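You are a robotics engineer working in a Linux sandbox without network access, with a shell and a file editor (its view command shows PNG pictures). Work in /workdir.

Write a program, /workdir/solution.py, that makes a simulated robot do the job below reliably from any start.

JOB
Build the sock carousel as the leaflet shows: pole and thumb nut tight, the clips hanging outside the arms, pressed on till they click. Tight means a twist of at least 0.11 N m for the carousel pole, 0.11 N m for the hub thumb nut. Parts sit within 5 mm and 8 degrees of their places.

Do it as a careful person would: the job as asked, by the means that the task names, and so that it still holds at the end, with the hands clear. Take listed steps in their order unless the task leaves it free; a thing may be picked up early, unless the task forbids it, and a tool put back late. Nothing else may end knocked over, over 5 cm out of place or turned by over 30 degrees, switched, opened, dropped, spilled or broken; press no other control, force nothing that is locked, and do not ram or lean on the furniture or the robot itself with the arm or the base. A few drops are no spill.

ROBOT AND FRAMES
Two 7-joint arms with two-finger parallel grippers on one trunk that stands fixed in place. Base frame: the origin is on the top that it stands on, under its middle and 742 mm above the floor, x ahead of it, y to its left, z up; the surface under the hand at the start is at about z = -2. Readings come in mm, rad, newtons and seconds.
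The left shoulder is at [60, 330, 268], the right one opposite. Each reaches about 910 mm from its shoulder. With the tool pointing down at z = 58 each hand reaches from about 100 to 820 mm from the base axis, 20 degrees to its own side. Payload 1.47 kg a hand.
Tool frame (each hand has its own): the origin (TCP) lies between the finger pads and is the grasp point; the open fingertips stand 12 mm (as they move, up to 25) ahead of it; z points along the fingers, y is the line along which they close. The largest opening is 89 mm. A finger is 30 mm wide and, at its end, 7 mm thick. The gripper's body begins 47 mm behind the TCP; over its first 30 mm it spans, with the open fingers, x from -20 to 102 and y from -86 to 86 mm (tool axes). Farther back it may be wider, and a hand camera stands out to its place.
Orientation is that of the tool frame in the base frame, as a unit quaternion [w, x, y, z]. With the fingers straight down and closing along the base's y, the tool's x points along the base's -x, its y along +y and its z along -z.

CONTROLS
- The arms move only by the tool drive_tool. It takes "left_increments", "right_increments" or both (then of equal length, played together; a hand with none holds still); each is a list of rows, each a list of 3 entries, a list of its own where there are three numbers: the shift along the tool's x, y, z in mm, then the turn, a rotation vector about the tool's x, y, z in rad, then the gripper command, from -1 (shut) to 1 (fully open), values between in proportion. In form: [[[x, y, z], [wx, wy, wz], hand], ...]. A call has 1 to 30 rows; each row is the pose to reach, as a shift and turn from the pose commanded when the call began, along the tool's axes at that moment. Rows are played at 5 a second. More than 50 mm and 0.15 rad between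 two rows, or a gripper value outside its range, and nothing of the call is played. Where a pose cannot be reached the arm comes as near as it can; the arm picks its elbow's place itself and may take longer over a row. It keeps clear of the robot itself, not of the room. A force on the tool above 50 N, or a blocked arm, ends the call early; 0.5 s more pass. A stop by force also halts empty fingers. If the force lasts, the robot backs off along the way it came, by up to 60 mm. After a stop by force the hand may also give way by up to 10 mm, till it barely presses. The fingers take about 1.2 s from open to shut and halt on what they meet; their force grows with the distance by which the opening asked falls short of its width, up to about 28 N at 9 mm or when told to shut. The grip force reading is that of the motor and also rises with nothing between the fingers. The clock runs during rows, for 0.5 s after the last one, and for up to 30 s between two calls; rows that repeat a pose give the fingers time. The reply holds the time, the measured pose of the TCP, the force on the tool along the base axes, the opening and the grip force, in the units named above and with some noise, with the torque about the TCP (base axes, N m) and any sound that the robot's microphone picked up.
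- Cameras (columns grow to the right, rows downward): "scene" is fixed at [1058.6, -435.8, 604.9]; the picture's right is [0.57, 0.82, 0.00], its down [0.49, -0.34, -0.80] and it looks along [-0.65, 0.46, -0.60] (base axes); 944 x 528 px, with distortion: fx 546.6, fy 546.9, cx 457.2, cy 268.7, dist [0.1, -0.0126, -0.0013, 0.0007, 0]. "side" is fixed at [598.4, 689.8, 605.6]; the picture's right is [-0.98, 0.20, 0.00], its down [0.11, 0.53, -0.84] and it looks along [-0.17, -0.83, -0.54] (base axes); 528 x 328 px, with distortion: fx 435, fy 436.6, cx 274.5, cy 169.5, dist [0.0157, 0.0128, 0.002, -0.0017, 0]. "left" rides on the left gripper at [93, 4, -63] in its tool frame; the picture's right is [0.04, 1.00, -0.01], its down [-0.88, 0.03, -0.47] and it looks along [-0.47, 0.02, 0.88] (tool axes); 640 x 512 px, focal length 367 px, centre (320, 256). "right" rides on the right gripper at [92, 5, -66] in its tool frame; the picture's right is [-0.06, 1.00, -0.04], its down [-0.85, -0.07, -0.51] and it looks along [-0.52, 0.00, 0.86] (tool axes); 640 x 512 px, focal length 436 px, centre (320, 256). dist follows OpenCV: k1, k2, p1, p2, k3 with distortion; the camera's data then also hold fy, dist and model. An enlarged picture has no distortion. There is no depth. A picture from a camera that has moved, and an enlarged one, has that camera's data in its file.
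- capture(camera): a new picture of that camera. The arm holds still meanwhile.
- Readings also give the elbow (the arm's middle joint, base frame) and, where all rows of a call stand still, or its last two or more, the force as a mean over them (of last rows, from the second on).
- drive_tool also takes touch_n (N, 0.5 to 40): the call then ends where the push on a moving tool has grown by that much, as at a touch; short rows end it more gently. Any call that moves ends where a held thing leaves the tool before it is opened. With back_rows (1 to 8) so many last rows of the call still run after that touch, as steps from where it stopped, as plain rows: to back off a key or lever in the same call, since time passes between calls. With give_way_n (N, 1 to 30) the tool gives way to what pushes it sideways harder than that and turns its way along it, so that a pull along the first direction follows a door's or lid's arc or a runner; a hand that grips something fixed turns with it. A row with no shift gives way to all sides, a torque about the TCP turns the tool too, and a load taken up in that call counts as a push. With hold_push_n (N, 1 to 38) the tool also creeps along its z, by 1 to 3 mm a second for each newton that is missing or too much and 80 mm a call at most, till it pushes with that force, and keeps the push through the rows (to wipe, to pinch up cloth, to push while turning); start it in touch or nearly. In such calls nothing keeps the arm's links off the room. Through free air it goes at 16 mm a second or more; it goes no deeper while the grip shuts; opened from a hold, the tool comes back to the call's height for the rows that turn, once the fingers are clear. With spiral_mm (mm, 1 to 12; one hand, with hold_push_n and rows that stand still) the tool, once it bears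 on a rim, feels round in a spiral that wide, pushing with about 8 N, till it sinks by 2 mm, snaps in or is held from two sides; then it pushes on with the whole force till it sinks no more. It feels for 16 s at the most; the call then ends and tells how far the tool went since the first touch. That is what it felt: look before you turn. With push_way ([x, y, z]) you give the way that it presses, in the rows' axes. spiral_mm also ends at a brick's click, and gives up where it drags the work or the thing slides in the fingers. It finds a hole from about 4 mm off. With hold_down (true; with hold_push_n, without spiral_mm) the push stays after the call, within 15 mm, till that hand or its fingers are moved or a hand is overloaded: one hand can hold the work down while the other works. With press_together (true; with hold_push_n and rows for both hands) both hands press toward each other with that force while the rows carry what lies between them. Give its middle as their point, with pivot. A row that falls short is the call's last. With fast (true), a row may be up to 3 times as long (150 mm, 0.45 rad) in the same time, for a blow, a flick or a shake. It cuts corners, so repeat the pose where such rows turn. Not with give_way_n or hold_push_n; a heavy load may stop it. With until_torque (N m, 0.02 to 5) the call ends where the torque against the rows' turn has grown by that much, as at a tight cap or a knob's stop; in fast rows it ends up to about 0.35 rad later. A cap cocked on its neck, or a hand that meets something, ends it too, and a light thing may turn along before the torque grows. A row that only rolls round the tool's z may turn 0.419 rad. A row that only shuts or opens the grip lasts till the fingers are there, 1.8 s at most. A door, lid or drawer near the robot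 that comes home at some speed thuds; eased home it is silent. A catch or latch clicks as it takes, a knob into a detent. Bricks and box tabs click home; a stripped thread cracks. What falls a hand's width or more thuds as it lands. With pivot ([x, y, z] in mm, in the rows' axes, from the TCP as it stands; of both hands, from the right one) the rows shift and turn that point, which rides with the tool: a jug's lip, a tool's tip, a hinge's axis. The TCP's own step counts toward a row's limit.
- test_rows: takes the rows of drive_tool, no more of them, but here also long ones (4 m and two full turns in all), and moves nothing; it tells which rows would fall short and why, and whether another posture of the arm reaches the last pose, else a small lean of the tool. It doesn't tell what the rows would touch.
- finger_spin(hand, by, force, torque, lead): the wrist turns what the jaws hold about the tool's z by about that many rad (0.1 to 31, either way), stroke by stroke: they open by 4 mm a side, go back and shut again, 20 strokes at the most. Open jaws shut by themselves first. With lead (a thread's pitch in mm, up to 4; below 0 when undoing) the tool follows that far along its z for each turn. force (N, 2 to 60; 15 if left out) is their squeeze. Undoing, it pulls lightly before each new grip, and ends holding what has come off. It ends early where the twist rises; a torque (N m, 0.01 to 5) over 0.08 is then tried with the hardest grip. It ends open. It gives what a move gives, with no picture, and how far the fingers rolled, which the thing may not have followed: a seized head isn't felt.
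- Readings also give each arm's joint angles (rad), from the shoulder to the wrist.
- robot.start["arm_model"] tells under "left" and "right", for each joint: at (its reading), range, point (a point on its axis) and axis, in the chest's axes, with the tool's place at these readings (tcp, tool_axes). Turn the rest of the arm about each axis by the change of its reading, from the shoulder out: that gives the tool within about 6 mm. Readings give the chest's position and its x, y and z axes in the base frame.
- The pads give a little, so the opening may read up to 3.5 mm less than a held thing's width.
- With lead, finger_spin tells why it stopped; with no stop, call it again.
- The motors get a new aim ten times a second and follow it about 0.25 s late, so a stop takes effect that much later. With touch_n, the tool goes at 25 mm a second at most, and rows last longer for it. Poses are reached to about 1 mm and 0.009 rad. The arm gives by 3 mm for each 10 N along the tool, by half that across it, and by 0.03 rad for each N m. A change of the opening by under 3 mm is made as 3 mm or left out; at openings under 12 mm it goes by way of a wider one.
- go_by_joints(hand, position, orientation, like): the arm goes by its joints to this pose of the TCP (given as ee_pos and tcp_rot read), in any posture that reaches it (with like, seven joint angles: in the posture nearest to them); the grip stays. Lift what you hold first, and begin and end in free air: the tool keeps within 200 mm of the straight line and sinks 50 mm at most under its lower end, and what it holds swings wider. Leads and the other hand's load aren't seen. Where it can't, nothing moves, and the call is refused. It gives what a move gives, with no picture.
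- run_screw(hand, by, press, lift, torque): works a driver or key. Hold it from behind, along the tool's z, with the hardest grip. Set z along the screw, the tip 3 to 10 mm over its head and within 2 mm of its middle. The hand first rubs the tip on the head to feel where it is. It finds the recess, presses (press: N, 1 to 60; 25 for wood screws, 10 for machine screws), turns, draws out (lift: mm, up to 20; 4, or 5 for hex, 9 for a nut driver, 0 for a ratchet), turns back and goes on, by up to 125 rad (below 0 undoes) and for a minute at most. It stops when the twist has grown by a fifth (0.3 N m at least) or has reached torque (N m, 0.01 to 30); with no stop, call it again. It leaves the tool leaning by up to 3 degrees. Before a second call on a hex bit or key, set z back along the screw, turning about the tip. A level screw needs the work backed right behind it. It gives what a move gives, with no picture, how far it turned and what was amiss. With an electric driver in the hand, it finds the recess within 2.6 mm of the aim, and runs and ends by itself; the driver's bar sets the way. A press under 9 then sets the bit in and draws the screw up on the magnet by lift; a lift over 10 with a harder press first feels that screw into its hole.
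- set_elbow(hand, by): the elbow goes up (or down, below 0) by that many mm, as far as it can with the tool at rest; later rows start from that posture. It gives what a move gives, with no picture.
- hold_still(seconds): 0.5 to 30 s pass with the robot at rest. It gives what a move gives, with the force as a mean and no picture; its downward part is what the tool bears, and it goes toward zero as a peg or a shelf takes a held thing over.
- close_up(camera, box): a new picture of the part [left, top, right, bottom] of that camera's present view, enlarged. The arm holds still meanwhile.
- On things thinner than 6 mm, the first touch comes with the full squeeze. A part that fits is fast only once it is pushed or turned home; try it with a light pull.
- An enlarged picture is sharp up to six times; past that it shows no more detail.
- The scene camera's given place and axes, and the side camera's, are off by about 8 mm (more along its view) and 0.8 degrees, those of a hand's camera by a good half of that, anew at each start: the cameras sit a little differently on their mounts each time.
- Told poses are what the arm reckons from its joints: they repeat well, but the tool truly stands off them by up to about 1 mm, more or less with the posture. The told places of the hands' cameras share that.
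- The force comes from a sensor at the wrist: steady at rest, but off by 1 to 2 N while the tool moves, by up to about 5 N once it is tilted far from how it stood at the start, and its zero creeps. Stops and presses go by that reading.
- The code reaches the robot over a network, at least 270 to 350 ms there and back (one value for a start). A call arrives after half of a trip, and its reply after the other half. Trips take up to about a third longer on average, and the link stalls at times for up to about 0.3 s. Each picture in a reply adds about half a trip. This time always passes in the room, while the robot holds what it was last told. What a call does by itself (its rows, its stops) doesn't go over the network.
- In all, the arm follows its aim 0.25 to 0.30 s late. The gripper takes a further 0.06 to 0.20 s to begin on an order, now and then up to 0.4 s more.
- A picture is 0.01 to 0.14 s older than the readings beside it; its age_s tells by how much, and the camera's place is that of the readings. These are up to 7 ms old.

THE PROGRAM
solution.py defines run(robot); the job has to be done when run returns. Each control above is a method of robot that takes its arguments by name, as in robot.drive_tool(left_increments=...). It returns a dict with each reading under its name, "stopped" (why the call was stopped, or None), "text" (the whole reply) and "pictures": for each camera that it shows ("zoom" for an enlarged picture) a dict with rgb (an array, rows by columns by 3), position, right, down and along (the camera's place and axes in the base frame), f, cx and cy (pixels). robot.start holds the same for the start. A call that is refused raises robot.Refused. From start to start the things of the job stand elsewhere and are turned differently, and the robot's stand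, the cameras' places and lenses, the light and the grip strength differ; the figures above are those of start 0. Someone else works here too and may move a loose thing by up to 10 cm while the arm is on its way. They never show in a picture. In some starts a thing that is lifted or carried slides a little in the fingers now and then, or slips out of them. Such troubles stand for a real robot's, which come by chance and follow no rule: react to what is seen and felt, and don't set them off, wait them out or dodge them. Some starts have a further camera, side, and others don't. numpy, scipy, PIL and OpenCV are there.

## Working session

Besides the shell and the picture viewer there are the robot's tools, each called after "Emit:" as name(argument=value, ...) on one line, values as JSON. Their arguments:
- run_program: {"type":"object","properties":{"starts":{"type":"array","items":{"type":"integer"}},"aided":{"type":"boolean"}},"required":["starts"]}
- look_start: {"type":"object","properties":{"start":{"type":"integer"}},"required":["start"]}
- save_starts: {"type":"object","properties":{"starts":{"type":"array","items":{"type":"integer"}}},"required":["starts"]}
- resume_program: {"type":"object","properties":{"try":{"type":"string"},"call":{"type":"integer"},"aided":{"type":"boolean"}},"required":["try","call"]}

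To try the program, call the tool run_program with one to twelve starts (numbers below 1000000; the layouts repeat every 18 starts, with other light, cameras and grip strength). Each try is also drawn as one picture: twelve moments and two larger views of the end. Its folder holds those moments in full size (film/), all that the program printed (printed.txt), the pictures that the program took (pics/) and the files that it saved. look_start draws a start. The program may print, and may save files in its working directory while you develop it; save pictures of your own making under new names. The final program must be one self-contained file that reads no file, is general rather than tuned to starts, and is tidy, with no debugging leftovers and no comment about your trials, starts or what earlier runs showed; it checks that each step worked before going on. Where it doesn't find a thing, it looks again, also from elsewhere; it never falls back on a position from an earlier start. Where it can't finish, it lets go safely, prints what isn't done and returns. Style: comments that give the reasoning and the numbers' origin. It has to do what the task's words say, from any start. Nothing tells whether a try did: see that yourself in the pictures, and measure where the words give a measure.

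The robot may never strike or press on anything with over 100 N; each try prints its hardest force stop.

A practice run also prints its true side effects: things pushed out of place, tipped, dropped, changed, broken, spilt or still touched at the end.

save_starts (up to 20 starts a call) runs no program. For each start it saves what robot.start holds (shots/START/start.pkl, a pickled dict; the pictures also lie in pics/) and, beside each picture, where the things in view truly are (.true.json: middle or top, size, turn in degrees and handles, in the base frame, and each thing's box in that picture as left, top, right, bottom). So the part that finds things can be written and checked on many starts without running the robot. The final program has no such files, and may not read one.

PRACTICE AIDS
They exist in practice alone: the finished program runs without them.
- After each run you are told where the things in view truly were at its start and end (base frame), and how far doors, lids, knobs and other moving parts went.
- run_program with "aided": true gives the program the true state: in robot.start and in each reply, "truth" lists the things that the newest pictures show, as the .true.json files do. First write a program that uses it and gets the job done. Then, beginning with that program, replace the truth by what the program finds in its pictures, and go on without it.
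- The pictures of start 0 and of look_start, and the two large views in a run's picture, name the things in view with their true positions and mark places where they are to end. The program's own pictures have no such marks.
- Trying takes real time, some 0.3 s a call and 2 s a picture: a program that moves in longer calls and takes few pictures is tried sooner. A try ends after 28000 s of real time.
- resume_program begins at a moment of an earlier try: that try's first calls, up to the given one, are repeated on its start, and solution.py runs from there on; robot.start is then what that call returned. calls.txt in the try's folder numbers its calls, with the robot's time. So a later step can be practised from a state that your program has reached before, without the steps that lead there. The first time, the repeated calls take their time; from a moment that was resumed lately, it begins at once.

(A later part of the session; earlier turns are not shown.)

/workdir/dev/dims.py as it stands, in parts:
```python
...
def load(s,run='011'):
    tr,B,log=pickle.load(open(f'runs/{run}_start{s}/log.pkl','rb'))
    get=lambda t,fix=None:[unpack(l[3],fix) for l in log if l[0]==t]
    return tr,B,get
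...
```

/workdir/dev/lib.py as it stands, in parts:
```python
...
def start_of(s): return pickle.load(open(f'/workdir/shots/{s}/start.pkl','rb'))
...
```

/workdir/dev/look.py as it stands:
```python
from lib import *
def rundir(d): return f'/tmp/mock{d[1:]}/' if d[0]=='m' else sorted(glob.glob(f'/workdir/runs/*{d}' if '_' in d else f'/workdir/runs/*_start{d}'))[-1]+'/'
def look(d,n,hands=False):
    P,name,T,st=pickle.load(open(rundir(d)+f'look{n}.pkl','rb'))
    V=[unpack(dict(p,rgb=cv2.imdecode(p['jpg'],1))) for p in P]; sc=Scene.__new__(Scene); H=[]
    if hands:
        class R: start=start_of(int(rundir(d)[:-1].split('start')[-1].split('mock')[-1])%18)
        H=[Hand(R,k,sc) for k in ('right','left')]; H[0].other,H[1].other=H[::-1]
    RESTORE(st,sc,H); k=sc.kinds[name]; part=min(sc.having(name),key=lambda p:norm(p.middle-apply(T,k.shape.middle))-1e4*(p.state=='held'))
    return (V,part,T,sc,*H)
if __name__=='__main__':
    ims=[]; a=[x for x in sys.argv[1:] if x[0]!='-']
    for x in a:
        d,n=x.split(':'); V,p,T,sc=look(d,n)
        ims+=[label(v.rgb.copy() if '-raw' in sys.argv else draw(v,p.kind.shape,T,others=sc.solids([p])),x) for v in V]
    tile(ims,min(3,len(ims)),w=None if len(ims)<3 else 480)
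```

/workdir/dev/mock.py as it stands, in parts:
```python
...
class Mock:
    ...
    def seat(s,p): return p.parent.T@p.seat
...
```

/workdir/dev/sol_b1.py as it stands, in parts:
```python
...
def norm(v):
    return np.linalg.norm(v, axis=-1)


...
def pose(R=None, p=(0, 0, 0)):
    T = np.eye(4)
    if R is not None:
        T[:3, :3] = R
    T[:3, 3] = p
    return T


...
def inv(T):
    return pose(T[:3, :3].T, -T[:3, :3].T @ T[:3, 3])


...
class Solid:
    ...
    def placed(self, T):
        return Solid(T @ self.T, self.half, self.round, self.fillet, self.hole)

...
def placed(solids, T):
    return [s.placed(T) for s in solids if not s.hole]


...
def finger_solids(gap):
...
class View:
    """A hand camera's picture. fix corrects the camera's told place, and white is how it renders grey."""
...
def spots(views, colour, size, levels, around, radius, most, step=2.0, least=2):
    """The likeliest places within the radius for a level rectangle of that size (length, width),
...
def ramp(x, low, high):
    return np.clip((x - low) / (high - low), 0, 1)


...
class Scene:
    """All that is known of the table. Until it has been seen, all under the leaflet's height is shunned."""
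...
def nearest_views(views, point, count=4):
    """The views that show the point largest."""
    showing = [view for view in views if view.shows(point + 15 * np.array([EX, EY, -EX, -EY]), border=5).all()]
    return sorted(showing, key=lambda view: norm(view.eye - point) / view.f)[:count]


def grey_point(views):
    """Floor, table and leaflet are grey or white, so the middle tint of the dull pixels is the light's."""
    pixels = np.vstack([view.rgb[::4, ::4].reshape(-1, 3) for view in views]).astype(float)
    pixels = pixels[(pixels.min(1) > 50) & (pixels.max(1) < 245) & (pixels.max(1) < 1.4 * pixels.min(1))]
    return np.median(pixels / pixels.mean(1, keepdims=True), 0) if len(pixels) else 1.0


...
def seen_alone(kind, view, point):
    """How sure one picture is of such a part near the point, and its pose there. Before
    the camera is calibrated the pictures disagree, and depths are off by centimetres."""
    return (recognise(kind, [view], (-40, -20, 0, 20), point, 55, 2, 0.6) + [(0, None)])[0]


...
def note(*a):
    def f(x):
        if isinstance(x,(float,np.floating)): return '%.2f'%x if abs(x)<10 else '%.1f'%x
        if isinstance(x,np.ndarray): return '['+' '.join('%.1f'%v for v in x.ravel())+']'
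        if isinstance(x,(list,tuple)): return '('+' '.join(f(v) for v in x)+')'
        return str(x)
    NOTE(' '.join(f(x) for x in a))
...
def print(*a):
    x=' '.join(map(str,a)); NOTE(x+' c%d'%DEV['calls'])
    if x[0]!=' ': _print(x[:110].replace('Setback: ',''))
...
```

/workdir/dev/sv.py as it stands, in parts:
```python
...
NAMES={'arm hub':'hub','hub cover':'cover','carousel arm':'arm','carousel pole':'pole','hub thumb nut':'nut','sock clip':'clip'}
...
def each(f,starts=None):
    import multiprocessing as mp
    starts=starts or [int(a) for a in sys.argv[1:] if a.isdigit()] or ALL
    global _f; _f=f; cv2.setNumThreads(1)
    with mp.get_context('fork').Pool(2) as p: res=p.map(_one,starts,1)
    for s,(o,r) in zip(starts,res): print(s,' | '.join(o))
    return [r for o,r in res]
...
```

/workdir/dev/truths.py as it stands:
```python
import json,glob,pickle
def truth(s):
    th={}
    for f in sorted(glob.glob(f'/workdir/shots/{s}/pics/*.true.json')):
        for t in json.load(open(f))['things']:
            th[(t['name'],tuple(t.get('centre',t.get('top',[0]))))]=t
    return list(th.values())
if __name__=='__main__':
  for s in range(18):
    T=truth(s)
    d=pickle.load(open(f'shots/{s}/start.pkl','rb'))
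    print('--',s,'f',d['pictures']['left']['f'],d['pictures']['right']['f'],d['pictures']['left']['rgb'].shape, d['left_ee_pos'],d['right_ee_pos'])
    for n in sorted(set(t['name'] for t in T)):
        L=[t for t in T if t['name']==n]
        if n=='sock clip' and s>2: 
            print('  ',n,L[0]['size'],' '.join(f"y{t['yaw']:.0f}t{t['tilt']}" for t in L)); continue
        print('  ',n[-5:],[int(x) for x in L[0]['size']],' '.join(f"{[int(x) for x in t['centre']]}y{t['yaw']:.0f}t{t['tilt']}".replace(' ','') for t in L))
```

View /workdir/dev/m1.png

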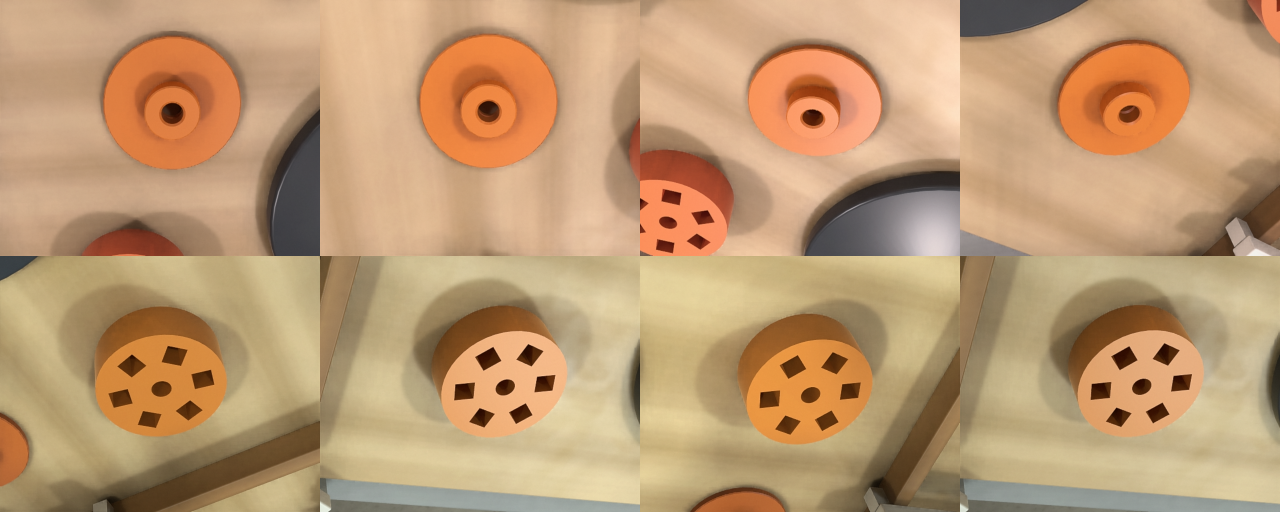

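```bash
cd /workdir; cat > dev/rv.py <<'EOF'
from look import *
from sv import each,NAMES
def runviews(s,upto=200):
    d=rundir(str(s)); V=[]; side='right'
    def pic(f): p=json.load(open(f[:-3]+'json')); p['rgb']=cv2.imread(f)[...,::-1]; return p
    st=start_of(int(d[:-1].split('start')[-1])%18); w,x,y,z=st['right_tcp_rot']; T=pose(Rotation.from_quat([x,y,z,w]).as_matrix(),st['right_ee_pos'])
    m=inv(T)@View(st['pictures']['right']).told
    for f in sorted(glob.glob(d+'pics/*.png'),key=lambda f:int(os.path.basename(f).split('_')[0])):
        n=int(os.path.basename(f).split('_')[0])
        if 0<n<=upto:
            v=View(pic(f)); v.blockers=placed(finger_solids(89),v.told@inv(m)); v.n=n; v.zoom='zoom' in f; V.append(v)
    w=grey_point(V[:7])
    for v in V: v.white=w
    return V
def truths(s):
    T={}
    for f in glob.glob(rundir(str(s))+'pics/000_*true.json'): T.update({(t['name'],tuple(t['centre'])):t for t in json.load(open(f))})
    return list(T.values())
EOF
cat > /tmp/t.py <<'EOF'
from rv import *
import lib
HUB={54:(549,-47),55:(362,-226),56:(406,-392),57:(394,-343),59:(402,-331),61:(582,-429),64:(417,-365),65:(354,-402),67:(372,-313),69:(389,-232),70:(396,-293),71:(379,-344)}
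def o2(rgb):
    r,g,b=np.moveaxis(rgb+6,-1,0); return ramp(r/g*np.sqrt(r/b),1.62,2.1)
if 'new' in sys.argv: lib.orange=o2
def f(s):
    V=runviews(s,90); k=[v.zoom for v in V].index(True); views=V[:k]; sc=Scene()
    for score,T in spots(views,lib.orange,[54],[10,20,30],(*HUB[s],0),450,3,3):
        p=T[:3,3]; r=[(seen_alone(sc.kinds['hub'],v,p)[0],seen_alone(sc.kinds['cover'],v,p)[0]) for v in nearest_views(views,p)]
        note('*'*int(norm(p[:2]-HUB[s])<20),score,' '.join('%d/%d'%(a*100,b*100) for a,b in r))
    note('close',' '.join('%d'%(100*seen_alone(sc.kinds['hub'],v,np.array([*HUB[s],20]))[0]) for v in V[k:k+8] if v.zoom))
each(f,[57,61,54,70])
EOF
./py /tmp/t.py; ./py /tmp/t.py new
```

```text
57  0.64 76/94 64/93 64/93 58/0 | * 0.37 77/80 83/93 92/81 27/37 |  0.31 0/0 0/0 0/0 0/0 | close 0 0 0 0 25 25 0 51
61  0.66 74/91 67/89 61/94 0/0 | * 0.54 22/0 80/92 91/83 37/46 |  0.27 0/0 0/0 0/0 18/0 | close 96 96 43 96
54  0.88 73/93 61/65 58/92 63/92 | * 0.70 91/93 90/93 96/87 93/81 |  0.23 0/0 0/0 0/0 20/0 | close 93 93 93 92 39 96 26 96
70 * 0.64 77/84 69/85 75/82 78/86 |  0.63 73/89 61/86 67/91 56/92 |  0.23 0/0 0/0 0/0 32/0 | close 93 93 93 93 96 96 96 96
57  0.67 77/94 64/91 64/93 59/91 | * 0.47 77/80 83/93 92/82 37/41 |  0.31 0/0 0/0 0/0 0/0 | close 0 19 0 0 25 28 0 52
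61  0.79 74/91 72/88 60/94 58/91 | * 0.62 81/93 92/83 94/80 89/80 |  0.33 0/0 29/0 0/0 25/31 | close 96 96 42 96
54  0.88 73/93 63/63 59/92 63/92 | * 0.74 91/93 90/93 96/68 93/81 |  0.27 0/0 0/0 0/0 23/26 | close 93 93 93 92 96 96 36 96
70  0.70 73/89 61/85 66/90 56/92 | * 0.68 77/84 69/86 75/81 78/86 |  0.25 0/0 0/0 0/0 26/0 | close 93 93 93 93 96 96 96 96
```

```bash
cd /workdir
cat > dev/stats.py <<'EOF'
import re,glob,sys,collections as C
run=sys.argv[1]; tries=C.defaultdict(list); found=C.defaultdict(list); seat=C.defaultdict(list)
for f in sorted(glob.glob(f'runs/{run}_*/log.txt')):
    n=0
    for l in open(f):
        w=l.split()
        if l.startswith('put '): n=0
        if l.startswith('  try'): n+=1
        if l.startswith('  on '): tries[w[1]].append(n)
        if l.startswith('found'): found[w[1]].append(float(w[2]))
        if l.startswith('  seat') and w[2]=='fast': seat[w[1]].append((float(w[3]),float(w[5]),float(w[7]),float(w[9])))
for k in tries:
    s=list(zip(*seat[k])) or [[0]]*4
    print(k,'tries',dict(sorted(C.Counter(tries[k]).items())),'found',sorted(found[k])[:6],'seat sure>=%.2f H %.1f..%.1f aside %.1f ang %.1f'%(min(s[0]),min(s[1]),max(s[1]),max(s[2]),max(s[3])))
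EOF
python3 dev/stats.py 027; awk '{d=$2-t; t=$2; s[$4]+=d; n[$4]++} END{for(k in s) print k,n[k],s[k]}' runs/027_start56/calls.txt
```

```text
pole tries {1: 8, 7: 1, 18: 1} found [0.52, 0.52, 0.61, 0.62, 0.62, 0.62] seat sure>=0.69 H -0.8..1.2 aside 0.6 ang 0.2
hub tries {1: 6, 3: 4} found [] seat sure>=0.88 H 0.2..1.2 aside 0.7 ang 0.3
arm tries {1: 50, 2: 4, 3: 3} found [0.53, 0.55, 0.62, 0.64, 0.64, 0.64] seat sure>=0.80 H -0.7..0.5 aside 2.6 ang 3.3
cover tries {1: 4, 2: 1, 3: 1} found [0.82, 0.9, 0.92, 0.92, 0.92, 0.93] seat sure>=0.86 H 0.2..0.9 aside 0.9 ang 1.5
nut tries {1: 6} found [0.52, 0.74, 0.78, 0.78, 0.89, 0.91] seat sure>=0.78 H 0.1..0.5 aside 0.5 ang 1.2
clip tries {1: 25, 2: 2, 3: 1, 5: 1, 6: 1, 12: 1, 13: 1} found [0.4, 0.4, 0.41, 0.43, 0.45, 0.47] seat sure>=0.37 H -3.8..2.0 aside 8.8 ang 2.8
drive_tool 630 882.7
finger_spin 5 248.2
capture 32 11.7
go_by_joints 243 746.9
close_up 177 66.2
```

```bash
cd /workdir && ls && wc -l src/*.py && cat mk.sh && cat src/a_geom.py src/b_solids.py src/c_kin.py
```

```text
__pycache__
dev
exp
mk.sh
pics
py
runs
shots
solution.py
src
start0
    96 src/a_geom.py
   100 src/b_solids.py
   141 src/c_kin.py
    73 src/d_view.py
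   199 src/e_fit.py
    67 src/e_spot.py
   158 src/f_parts.py
    41 src/g_scene.py
   288 src/h_hand.py
   128 src/i_grasp.py
   193 src/j_survey.py
   218 src/k_look.py
   169 src/l_handle.py
   205 src/m_join.py
    87 src/n_build.py
  2163 total
#!/bin/sh
# usage: mk.sh SECONDS files...   (practice build with a wall-clock watchdog)
S=$1; shift
cat "$@" > /workdir/solution.py
cat >> /workdir/solution.py <<EOT


_run = run
def run(robot):
    import threading, os, sys, _thread, time, faulthandler
    def dog():
        time.sleep($S); print('WATCHDOG'); _thread.interrupt_main()
        time.sleep(60); os._exit(1)
    threading.Thread(target=dog, daemon=True).start()
    try:
        _run(robot)
    except KeyboardInterrupt:
        import traceback; traceback.print_exc(file=sys.stdout)
EOT
python3 -m py_compile /workdir/solution.py
import itertools
from collections import namedtuple

import cv2
import numpy as np
from scipy import ndimage
from scipy.optimize import least_squares
from scipy.spatial.transform import Rotation

# --------------------------------------------------------------------------
# Geometry. Poses are 4 x 4 matrices in the base frame; mm and rad throughout.
# --------------------------------------------------------------------------

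EX, EY, EZ = np.eye(3)
DEG = np.pi / 180


def unit(v):
    v = np.asarray(v, float)
    return v / np.maximum(np.linalg.norm(v, axis=-1, keepdims=True), 1e-12)


def norm(v):
    return np.linalg.norm(v, axis=-1)


def rot(vec):
    return cv2.Rodrigues(np.asarray(vec, float))[0]


def rotvec(R):
    return Rotation.from_matrix(R).as_rotvec()


def pose(R=None, p=(0, 0, 0)):
    T = np.eye(4)
    if R is not None:
        T[:3, :3] = R
    T[:3, 3] = p
    return T


def shift(x=0.0, y=0.0, z=0.0):
    return pose(None, (x, y, z))


def turn(axis, angle):
    return pose(rot(np.asarray(axis, float) * angle))


def inv(T):
    return pose(T[:3, :3].T, -T[:3, :3].T @ T[:3, 3])


def apply(T, points):
    return np.asarray(points, float) @ T[:3, :3].T + T[:3, 3]


def frame(p, z, x):
    """The pose at p with this z axis and its x axis as near to x as can be."""
    z = unit(z)
    y = np.cross(z, x)
    if norm(y) < 1e-6:
        y = np.cross(z, np.roll(x, 1) + 0.1)
    y = unit(y)
    return pose(np.column_stack([np.cross(y, z), y, z]), p)


def heading(angle, elevation=0.0):
    return np.array([np.cos(angle) * np.cos(elevation),
                     np.sin(angle) * np.cos(elevation), np.sin(elevation)])


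def azimuth(v):
    return np.arctan2(v[1], v[0])


def wrap(angle, period=2 * np.pi):
    return (angle + period / 2) % period - period / 2


def apart(A, B):
    """Distance and angle between two poses."""
    return norm(A[:3, 3] - B[:3, 3]), norm(rotvec(A[:3, :3].T @ B[:3, :3]))


def between(A, B, t):
    w = rotvec(A[:3, :3].T @ B[:3, :3])
    return pose(A[:3, :3] @ rot(w * t), A[:3, 3] + t * (B[:3, 3] - A[:3, 3]))


def nudged(T, step):
    """T after a small shift (step[:3]) and turn (step[3:6]) in its own axes."""
    return T @ pose(rot(step[3:6]), step[:3])


# --------------------------------------------------------------------------
# Solids: boxes and cylinders stand for every part, fixture and gripper, both
# for keeping clear of them and for matching their edges in the pictures.
# --------------------------------------------------------------------------

class Solid:
    """A box, or a cylinder round its z axis, with rounded edges. A hole has no bulk: only its rims are seen."""

    def __init__(self, T, half, round_=False, fillet=0.0, hole=False):
        self.T, self.half = T, np.asarray(half, float)
        self.round, self.fillet, self.hole = round_, fillet, hole
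        reach = np.abs(T[:3, :3]) @ self.half
        self.low, self.high = T[:3, 3] - reach, T[:3, 3] + reach

    def placed(self, T):
        return Solid(T @ self.T, self.half, self.round, self.fillet, self.hole)

    def scaled(self, s):
        return Solid(pose(self.T[:3, :3], self.T[:3, 3] * s), self.half * s, self.round, self.fillet * s, self.hole)

    def distance(self, points):
        """Signed distance of points from the surface."""
        p = np.abs((points - self.T[:3, 3]) @ self.T[:3, :3])
        if self.round:
            d = np.stack([np.hypot(p[..., 0], p[..., 1]), p[..., 2]], -1) - self.half[1:]
        else:
            d = p - self.half
        return norm(np.maximum(d, 0)) + np.minimum(d.max(-1), 0)

    def hides(self, points, eye, grow=0.0):
        """Which of the lines of sight from the points to the eye pass through the solid."""
        R, half = self.T[:3, :3], np.maximum(self.half + grow, 0.01)
        start, way = (points - self.T[:3, 3]) @ R, (eye - points) @ R
        way = np.where(np.abs(way) < 1e-9, 1e-9, way)
        a, b = (-half - start) / way, (half - start) / way
        enter, leave = np.minimum(a, b).max(1), np.maximum(a, b).min(1)
        if self.round:
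            qa = (way[:, :2] ** 2).sum(1)
            qb = (way[:, :2] * start[:, :2]).sum(1)
            root = np.sqrt(np.maximum(qb ** 2 - qa * ((start[:, :2] ** 2).sum(1) - half[0] ** 2), 0))
            enter, leave = np.maximum(enter, (-qb - root) / qa), np.minimum(leave, (-qb + root) / qa)
        return np.maximum(enter, 0) < np.minimum(leave, 1)

    def balls(self, largest, spacing=1.5):
        """Balls (x, y, z, radius) that line the surface from inside."""
        r = min(largest, self.half.min())
        core = self.half - r
        ticks = [np.linspace(-c, c, int(np.ceil(2 * c / (spacing * r) - 1e-6)) + 1) for c in core]
        p = np.stack(np.meshgrid(*ticks, indexing="ij"), -1).reshape(-1, 3)
        p = p[(np.abs(p) > core - 1e-6).any(1)]
        if self.round:
            p[:, :2] *= (np.abs(p[:, :2]).max(1) / np.maximum(norm(p[:, :2]), 1e-9))[:, None]
        return np.column_stack([apply(self.T, p), np.full(len(p), r)])


def box(x, y, z, fillet=0.0, hole=False):
    """A box from three spans, each (from, to) or a width centred on zero."""
    spans = np.array([sorted(s) if np.ndim(s) else (-s / 2, s / 2) for s in (x, y, z)], float)
    return Solid(shift(*spans.mean(1)), np.diff(spans)[:, 0] / 2, False, fillet, hole)


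def rod(diameter, z, fillet=0.0, hole=False):
    return Solid(shift(z=np.mean(z)), (diameter / 2, diameter / 2, abs(z[1] - z[0]) / 2), True, fillet, hole)


def placed(solids, T):
    return [s.placed(T) for s in solids if not s.hole]


def carried(balls, poses):
    """The balls (n, 4) at each of the poses (m, 4, 4), as (m, n, 4)."""
    poses = np.asarray(poses)
    out = np.empty((len(poses), len(balls), 4))
    out[..., :3] = balls[:, :3] @ poses[:, :3, :3].transpose(0, 2, 1) + poses[:, None, :3, 3]
    out[..., 3] = balls[:, 3]
    return out


def room(balls, solids, enough=20.0):
    """For each set of balls in (m, n, 4): its least distance from the solids, capped at enough."""
    least = np.full(len(balls), float(enough))
    if balls.size == 0:
        return least
    centre, radius = balls[..., :3], balls[..., 3]
    low = (centre - radius[..., None]).min(1) - enough
    high = (centre + radius[..., None]).max(1) + enough
    for s in solids:
        near = np.flatnonzero(((low < s.high) & (high > s.low)).all(1))
        if len(near):
            least[near] = np.minimum(least[near], (s.distance(centre[near]) - radius[near]).min(1))
    return least


def room_between(a, b):
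    """Least distance between the balls a (m, n, 4) and b (m or 1, k, 4), for each of the m."""
    pa, pb = a[..., :3], b[..., :3]
    square = (pa ** 2).sum(-1)[:, :, None] + (pb ** 2).sum(-1)[:, None] - 2 * pa @ pb.transpose(0, 2, 1)
    return (np.sqrt(np.maximum(square, 0)) - a[:, :, None, 3] - b[:, None, :, 3]).min((1, 2))


# --------------------------------------------------------------------------
# The robot's own shape and kinematics.
# --------------------------------------------------------------------------

FULL_GAP = 89.0

# Balls round the links of an arm that stands straight up (all joints zero),
# from its shoulder: (joints before it, x, y, z, radius), sized from pictures.
LINK_BALLS = np.array([
    (0, 0, 0, -265, 66), (0, 0, 0, -215, 50), (0, 0, 0, -170, 50), (0, 0, 0, -125, 50),
    (1, 0, 0, -70, 54), (1, 0, 20, 0, 52), (1, 0, -45, 0, 54),
    (2, 0, -40, 65, 52), (2, 0, -15, 125, 54),
    (3, 0, 0, 185, 49), (3, 25, -15, 240, 54), (3, 52, -45, 293, 52), (4, 52, 25, 293, 48),
    (4, 15, 20, 350, 50), (4, -25, 5, 405, 50),
    (5, -25, 0, 460, 44), (5, -25, 0, 515, 44), (5, -25, 35, 575, 40), (5, -25, 45, 635, 42),
    (6, -30, -15, 635, 44), (6, -101, 0, 610, 44), (6, -101, 0, 665, 44), (7, -101, 0, 720, 43)], float)


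def tip_reach(gap):
    """How far the fingertips stand ahead of the TCP. The fingers swing on 55 mm
    links: 12 mm when open, and the full 25 mm at an opening of 18 mm."""
    return np.sqrt(55.0 ** 2 - (gap / 2 - 9.0) ** 2) - 29.9


def finger_solids(gap):
    tip, y = tip_reach(gap), gap / 2
    solids = []
    for side in (-1, 1):
        solids += [box(31, (side * y, side * (y + 7)), (tip - 40, tip), 1.5),
                   box(15, (side * (y + 6), side * (y + 12)), (tip - 40, tip - 8)),
                   box(31, (side * (y + 1), side * (y + 22)), (tip - 56, tip - 38)),
                   box(31, (side * (y + 10), side * (y + 36)), (tip - 72, tip - 46)),
                   box(16, (side * 20, side * (54 + 0.36 * gap)), (-92, tip - 60))]
    return solids


def palm_solids(camera):
    """The gripper's body and, round the given place of its lens, the camera with its bracket."""
    return [box(52, 100, (-80, -47)), box(72, 98, (-135, -75)), box((-55, -30), 33, (-119, -80)),
            box(28, 28, (-28, 2)).placed(camera), box((10, 68), 12, (-28, -14)).placed(camera @ turn(EZ, np.pi / 2))]


class Chain:
    """One arm's kinematics, from the joint axes that the robot tells at the start."""

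    def __init__(self, model, chest):
        self.lo, self.hi = np.array(model["range"]).T
        self.point, self.axis = apply(chest, model["point"]), unit(np.array(model["axis"]) @ chest[:3, :3].T)
        x, _, z = np.array(model["tool_axes"])
        self.tool = chest @ frame(model["tcp"], z, x)
        # Refer everything to the posture with all joints at zero.
        G = self.links(-np.array([model["at"]]))[0]
        self.point = np.array([apply(G[i], self.point[i]) for i in range(7)])
        self.axis = np.array([G[i, :3, :3] @ self.axis[i] for i in range(7)])
        self.tool = G[7] @ self.tool
        self.shoulder = self.point[0]

    def links(self, Q):
        """For postures (m, 7): how the stand and each of the seven links are displaced, (m, 8, 4, 4)."""
        K = np.cross(np.eye(3)[None], self.axis[:, None])
        R = np.eye(3) + np.sin(Q)[..., None, None] * K + (1 - np.cos(Q))[..., None, None] * (K @ K)
        G = np.tile(np.eye(4), (len(Q), 8, 1, 1))
        G[:, 1:, :3, :3] = R
        G[:, 1:, :3, 3] = self.point - (R @ self.point[..., None])[..., 0]
        for i in range(2, 8):
            G[:, i] = G[:, i - 1] @ G[:, i]
        return G

    def tcp(self, Q):
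        return self.links(np.atleast_2d(Q))[:, 7] @ self.tool

    def to_wrist(self, tools):
        """From the shoulder to the wrist, which lies 247 mm behind the TCP."""
        return tools[..., :3, 3] - 247 * tools[..., :3, 2] - self.shoulder

    def balls(self, Q):
        G = self.links(np.atleast_2d(Q))[:, LINK_BALLS[:, 0].astype(int)]
        out = np.empty(G.shape[:2] + (4,))
        out[..., :3] = (G[..., :3, :3] @ (LINK_BALLS[:, 1:4] + self.shoulder)[..., None])[..., 0] + G[..., :3, 3]
        out[..., 3] = LINK_BALLS[:, 4]
        return out

    def solve(self, goals, Q, relax=0.0, steps=24, margin=0.1):
        """Damped least squares from the postures Q to the tool poses. With relax, the spare freedom
        draws the elbow up. Returns the postures and which of them reach, off the joints' stops."""
        Q = np.array(Q, float)
        for step in range(steps):
            G = self.links(Q)
            T = G[:, 7] @ self.tool
            # A length of 300 mm counts like one radian.
            error = np.hstack([(goals[..., :3, 3] - T[:, :3, 3]) / 300,
                               rotvec(goals[..., :3, :3] @ T[:, :3, :3].transpose(0, 2, 1))])
            if step == steps - 1 or (not relax and np.abs(error).max() < 2e-4):
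                break
            axes = (G[:, :7, :3, :3] @ self.axis[..., None])[..., 0]
            points = (G[:, :7, :3, :3] @ self.point[..., None])[..., 0] + G[:, :7, :3, 3]
            Jt = np.concatenate([np.cross(axes, T[:, None, :3, 3] - points) / 300, axes], 2)
            J = Jt.transpose(0, 2, 1)
            wish = np.zeros_like(Q)
            if relax and step < steps - 6:
                wish = relax * (np.clip(Q, self.lo + 0.45, self.hi - 0.45) - Q) * 3
                wish[:, 2] -= relax * Q[:, 2]
            rest = error[..., None] - J @ wish[..., None]
            move = wish + (Jt @ np.linalg.solve(J @ Jt + 4e-4 * np.eye(6), rest))[..., 0]
            Q += move / np.maximum(np.abs(move).max(1, keepdims=True) / 0.6, 1)
            if relax:
                Q[:, ::2] = wrap(Q[:, ::2])
            Q[:, 1::2] = np.clip(Q[:, 1::2], self.lo[1::2], self.hi[1::2])
            # The elbow is straight at 0.4 rad; stay on the bent side of that.
            Q[:, 3] = np.maximum(Q[:, 3], 0.62)
        inside = ((Q > self.lo + margin) & (Q < self.hi - margin)).all(1)
        return Q, inside & (np.abs(error).max(1) < 2e-3)

    def postures(self, goals):
        """For each of the tool poses: the postures that reach it, the most comfortable first."""
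        goals = np.asarray(goals)
        seeds = np.array([(0, 0, 0, 1.7, 0, 1.3, 0), (0, 0, 0, 1.7, 1.5, 1.3, 0), (0, 0, 0, 1.7, -1.5, 1.3, 0),
                          (0, 0, 0, 1.7, 0, -0.8, 0), (0.9, 0, -0.9, 1.9, 0, 1.3, 0), (-0.9, 0, 0.9, 1.9, 0, 1.3, 0)])
        wrist = self.to_wrist(goals)
        Q = np.tile(seeds, (len(goals), 1, 1))
        Q[..., 0] += (np.arctan2(wrist[:, 1], wrist[:, 0]) * self.axis[0, 2])[:, None]
        Q, goal = Q.reshape(-1, 7), np.repeat(goals, len(seeds), 0)
        roll = self.tcp(Q)[:, :3, :3].transpose(0, 2, 1) @ goal[:, :3, :3]
        Q[:, 6] = np.arctan2(roll[:, 1, 0] - roll[:, 0, 1], roll[:, 0, 0] + roll[:, 1, 1]) * self.axis[6, 2]
        Q, good = self.solve(goal, Q, relax=0.15)
        found = []
        for some, ok in zip(Q.reshape(len(goals), -1, 7), good.reshape(len(goals), -1)):
            distinct = []
            for q in sorted(some[ok], key=self.strain):
                if all(np.abs(q - other).max() > 0.25 for other in distinct):
                    distinct.append(q)
            found.append(distinct)
        return found

    def strain(self, q):
        """How poor a posture is: near a stop, elbow swung out, elbow or wrist nearly straight."""
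        near_stop = np.maximum(0.5 - np.minimum(q - self.lo, self.hi - q), 0)
        return (8 * (near_stop ** 2).sum() + 0.3 * q[2] ** 2 + 0.05 * q[4] ** 2
                + 4 * max(1.0 - q[3], 0) ** 2 + 4 * max(0.45 - abs(q[5]), 0) ** 2)
```

```bash
cd /workdir && cat src/h_hand.py
```

```text
# --------------------------------------------------------------------------
# Moving a hand.
# --------------------------------------------------------------------------

class Trouble(Exception):
    """A step did not work out; the caller may look again and retry."""


class Hand:
    """One arm with its gripper and camera. load is the part that it holds, at hold in the tool frame."""

    def __init__(self, robot, name, scene):
        self.robot, self.name, self.scene, self.other = robot, name, scene, None
        start = robot.start
        self.chain = Chain(start["arm_model"][name], pose(np.array(start["chest axes"]).T, start["chest position"]))
        self.read(start)
        self.take_aim()
        first = View(start["pictures"][name])
        self.mount, self.fix, self.white = inv(self.T) @ first.told, np.eye(4), 1.0
        self.f, self.centre, self.size = first.f, first.centre, first.size
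        self.grip, self.load, self.hold, self.calibrated = 1.0, None, None, False
        self.tare()
        self.random, self.known_balls = np.random.default_rng(0), {}

    # ---- readings

    def read(self, reply):
        if self.name + "_ee_pos" in reply:
            w, x, y, z = reply[self.name + "_tcp_rot"]
            self.T = pose(Rotation.from_quat([x, y, z, w]).as_matrix(), reply[self.name + "_ee_pos"])
            self.q, self.gap = np.array(reply[self.name + "_joint angles"]), reply[self.name + "_finger_gap"]
            self.force = np.array(reply[self.name + "_contact_force"])
            self.torque = np.array(reply[self.name + "_torque"])

    def call(self, control, **arguments):
        reply = getattr(self.robot, control)(**arguments)
        self.read(reply)
        self.other.read(reply)
        self.heard += str(reply.get("heard", ""))
        for hand in (self, self.other):
            # The thinnest part reads 6 mm or more between the pads.
            if hand.load is not None and hand.gap < 2:
                raise Trouble(f"the {hand.release('loose').kind.name} slipped out of the fingers")
        return reply

    def tare(self):
        """Forces and sounds count from now on."""
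        self.zero, self.heard = self.force, ""

    def release(self, state):
        part, self.load = self.load, None
        part.T, part.state = self.T @ self.hold, state
        return part

    # ---- shape

    def solids(self, T=None, gap=None):
        gripper = finger_solids(self.gap if gap is None else gap) + palm_solids(self.mount @ self.fix)
        return placed(gripper, self.T if T is None else T)

    def balls(self, gap, fine=False):
        """The gripper as balls in the tool frame: few and large for travelling, or fine for grasping."""
        key = round(gap), fine
        if key not in self.known_balls:
            solids = self.solids(np.eye(4), key[0])
            if fine:
                tips = [box(31, (s * key[0] / 2, s * (key[0] / 2 + 7)), tip_reach(key[0]) - np.array([2, 0]))
                        for s in (-1, 1)]
                balls = [s.balls(12) for s in solids] + [s.balls(1, 5) for s in tips]
            else:
                balls = [Solid(s.T, np.maximum(s.half, 8) + 1).balls(22, 1.7) for s in solids]
            self.known_balls[key] = np.vstack(balls)
        return self.known_balls[key]

    def travel_balls(self):
        balls = self.balls(self.gap)
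        return balls if self.load is None else np.vstack([balls, carried(self.load.kind.balls, [self.hold])[0]])

    def whole_body(self, q=None, tool=None):
        q = self.q if q is None else q
        return np.concatenate([self.chain.balls(q), carried(self.travel_balls() if tool is None else tool,
                                                            self.chain.tcp(q))], 1)

    def clearance(self, Q, solids, tool=None, other=None, arm_only=False):
        """The least room that each posture leaves to the solids, to the other arm and to the arm itself."""
        Q = np.atleast_2d(Q)
        arm = self.chain.balls(Q)
        tool = carried(self.travel_balls() if tool is None else tool, self.chain.tcp(Q))
        joints = LINK_BALLS[:, 0]
        moving, outer = arm[:, joints >= 2], np.concatenate([arm[:, joints >= 6], tool], 1)
        other = self.other.whole_body() if other is None else other
        least = [room(moving, solids, 40), room_between(outer, arm[:, joints <= 3]),
                 room_between(tool, arm[:, (joints == 4) | (joints == 5)]) + 10, room_between(moving, other)]
        if not arm_only:
            least += [room(tool, solids, 40), room_between(tool, other)]
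        return np.min(least, 0)

    # ---- travelling by the joints

    def plan(self, goal, margin=18.0):
        """Postures that lead to the goal in straight joint moves, clear of everything; or None."""
        solids, tool, other = self.scene.solids(), self.travel_balls(), self.other.whole_body()
        ends = np.array([self.q, goal])
        at_ends, end_places = self.clearance(ends, solids, tool, other), self.chain.tcp(ends)[:, :3, 3]

        def headway(a, b):
            """The share of the move from a to b that is free."""
            # The weights are about how far (mm) a radian of each joint moves the hand.
            count = int(np.abs(b - a) @ (650, 650, 450, 500, 280, 280, 110) / 30) + 3
            Q = np.linspace(a, b, count)
            for first in range(0, count, 12):
                some = Q[first:first + 12]
                # Near a cramped start or goal the room may be as small as it is there.
                away = norm(self.chain.tcp(some)[:, None, :3, 3] - end_places)
                short = self.clearance(some, solids, tool, other) < np.minimum(margin, (at_ends - 2 + 0.06 * away).min(1))
                if short.any():
                    return (first + short.argmax() - 1) / count
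            return 1.0

        def straightened(path):
            kept = [0]
            while kept[-1] < len(path) - 1:
                later = range(len(path) - 1, kept[-1] + 1, -1)
                kept.append(next((k for k in later if headway(path[kept[-1]], path[k]) == 1), kept[-1] + 1))
            return [path[k] for k in kept[1:]]

        if headway(*ends) == 1:
            return [goal]
        # Grow a tree from each end until they see each other: first by backing out and rising, then at random.
        trees = [[[q]] for q in ends]
        for attempt in range(400):
            side = attempt % 2
            branch = trees[side][-1 if attempt < 8 else -self.random.integers(min(len(trees[side]), 6) + 1)]
            q, good = branch[-1], True
            if attempt < 8 or attempt % 6 < 4:
                scatter = self.random.normal(0, attempt >= 8, 6)
                T = shift(*50 * scatter[:3] + 70 * EZ) @ self.chain.tcp(q)[0] @ pose(rot(0.15 * scatter[3:]), -30 * EZ)
                (q,), (good,) = self.chain.solve(T, [q])
            else:
                towards = self.rest_posture() if attempt % 4 < 2 else trees[1 - side][-1][-1]
                q = q + (towards - q) * self.random.uniform(0, 1, 7) + self.random.normal(0, 0.2, 7)
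                q = np.clip(q, self.chain.lo + 0.15, self.chain.hi - 0.15)
            share = headway(branch[-1], q) if good and q[3] > 0.62 else 0
            if share < 0.3:
                continue
            q = q if share == 1 else branch[-1] + 0.8 * share * (q - branch[-1])
            trees[side].append(branch + [q])
            for opposite in trees[1 - side][-1:] + sorted(trees[1 - side][:-1], key=lambda b: norm(b[-1] - q))[:1]:
                if headway(q, opposite[-1]) == 1:
                    path = branch + [q] + opposite[::-1]
                    return straightened(path[::-1] if side else path)
        return None

    def joint_move(self, q, splits=3):
        """One straight joint move; in halves where the robot would refuse it whole."""
        way = self.chain.tcp(np.linspace(self.q, q, 9))
        places = way[:, :3, 3]
        # The robot allows 200 mm off the straight line and 50 mm under the lower end.
        wide = norm(places - np.linspace(places[0], places[-1], 9)).max() > 160
        if not splits or not (wide or places[[0, -1], 2].min() - places[:, 2].min() > 35):
            x, y, z, w = Rotation.from_matrix(way[-1, :3, :3]).as_quat().tolist()
            try:
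                reply = self.call("go_by_joints", hand=self.name, position=places[-1].tolist(),
                                  orientation=[w, x, y, z], like=q.tolist())
                self.take_aim()
                return not reply["stopped"] and np.abs(self.q - q).max() < 0.8
            except self.robot.Refused:
                if not splits:
                    return False
        return self.joint_move((self.q + q) / 2, splits - 1) and self.joint_move(q, splits - 1)

    def go(self, q):
        """Travels to the posture; tells whether it got there."""
        for margin in (18.0, 32.0):
            path = self.plan(q, margin)
            if path is None:
                return False
            if all(self.joint_move(step) for step in path):
                return True
        return False

    def effort(self, q):
        return self.chain.strain(q) + np.abs(q - self.q) @ (0.15, 0.15, 0.15, 0.15, 0.15, 0.15, 0.06)

    def reachable(self, poses):
        """(index, posture) for each way to stand at one of the tool poses, well over all that may lie about."""
        ways = [(k, q) for k, some in enumerate(self.chain.postures(poses)) for q in some]
        if ways:
            solids = self.scene.solids() + [box(4000, 4000, (-200, self.scene.table + 50))]
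            ways = [way for way, free in zip(ways, self.clearance([q for _, q in ways], solids)) if free > 24]
        return ways

    def rest_posture(self):
        """Folded up high and swung to its own side, out of the other arm's way and of the cameras'."""
        return np.array([-0.45, -0.45, 0.0, 1.85, 0.0, 1.7, np.clip(self.q[6], -2.6, 2.6)])

    def rest(self):
        return np.abs(self.q - self.rest_posture())[:6].max() < 0.3 or self.go(self.rest_posture())

    # ---- straight moves and the grip

    def drive(self, rows, **options):
        return self.call("drive_tool", **{self.name + "_increments": rows}, **options)

    def still(self, count=1):
        return self.drive([[[0, 0, 0], [0, 0, 0], self.grip]] * count)

    def take_aim(self):
        self.aim, self.aims_seen = self.T, 1

    def slide(self, T, step=30.0, bearing=False, **options):
        """Commands the tool straight to T, step mm a row. With bearing it presses on something,
        so that it is bound to stand off the commanded pose."""
        distance, angle = apart(self.aim, T)
        count = int(np.clip(np.ceil(max(distance / step, angle / 0.13)), 1, 30))
        D = inv(self.aim) @ T
        reply = self.drive([[(D[:3, 3] * k / count).tolist(), (rotvec(D[:3, :3]) * k / count).tolist(), self.grip]
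                            for k in range(1, count + 1)], **options)
        if reply["stopped"] or (not bearing and apart(T, self.T)[0] > 2.5):
            self.take_aim()
        elif bearing:
            self.aim = T
        else:
            # Each move ends a few tenths off at random, so the commanded pose is averaged and not chased.
            self.aims_seen = min(self.aims_seen + 1, 5)
            self.aim = between(T, self.T, 1 / self.aims_seen)
        return reply

    def jaws(self, gap):
        self.grip = float(np.clip(2 * gap / FULL_GAP - 1, -1, 1))
        return self.still()

    # ---- the camera

    def view(self, picture):
        # The last two solids are the camera itself.
        return View(picture, self.fix, self.white, self.solids()[:-2] + self.other.solids())

    def snap(self, point=None, radius=None):
        """A picture; with a point and a radius, enlarged to show just that ball."""
        if point is not None:
            p = apply(inv(self.T @ self.mount @ self.fix), point)
            scale = self.f / max(p[2], 30.0)
            area = zoom_box(p[:2] * scale + self.centre, radius * scale * norm(p) / max(p[2], 30.0), self.size)
            if area:
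                return self.view(self.robot.close_up(camera=self.name, box=area)["pictures"]["zoom"])
        return self.view(self.robot.capture(camera=self.name)["pictures"][self.name])

    def viewing_poses(self, point, way, distance, rolls=8):
        """Tool poses that put the camera that far from the point along way. The point comes
        a little above the picture's middle, since the fingers fill its lower part."""
        camera = frame(point + way * distance, -way, EY)
        return [camera @ turn(EZ, roll) @ turn(EX, -0.1) @ inv(self.mount @ self.fix)
                for roll in np.arange(rolls) * 2 * np.pi / rolls]

    def look_round(self, point, distance, count, elevation=65, radius=None, without=(), roll=False):
        """Up to count pictures of the point from well spread directions; with roll, the camera
        is also held another way up for each. Nothing but the parts without may be in the way."""
        ways = [heading(a * DEG, e * DEG) for e in (elevation, elevation - 18) for a in range(0, 360, 30)] + [EZ]
        solids = [s for s in self.scene.solids(without) + self.other.solids() if s.distance(point) > 20]
        ways = [way for way in ways if not hidden(point[None] + 40 * way, point + distance * way, solids, 5)[0]]
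        poses = [T for way in ways for T in self.viewing_poses(point, way, distance)]
        options, views = self.reachable(poses) if poses else [], []

        def worth(option):
            camera = poses[option[0]] @ self.mount
            way = unit(camera[:3, 3] - point)
            spread = min([norm((way - unit(view.eye - point))[:2]) for view in views] + [0.65])
            rolled = min([norm(camera[:3, 0] - view.T[:3, 0]) for view in views] + [1.2])
            return 6 * spread + 3 * roll * rolled - 4 * abs(np.arcsin(way[2]) - elevation * DEG) - self.effort(option[1])

        for _ in range(count + 3):
            if options and len(views) < count:
                _, q = options.pop(int(np.argmax([worth(option) for option in options])))
                if self.go(q):
                    views.append(self.snap(None if radius is None else point, radius))
        return views


def zoom_box(pixel, radius, size):
    """The part of a picture round a pixel for close_up, or None where there is little to gain."""
    half = size / size.min() * max(radius, size.min() / 12)
    if half[0] > 0.45 * size[0]:
        return None
    pixel = np.clip(pixel, half, size - half)
    return [int(round(v)) for v in (*(pixel - half), *(pixel + half))]
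```

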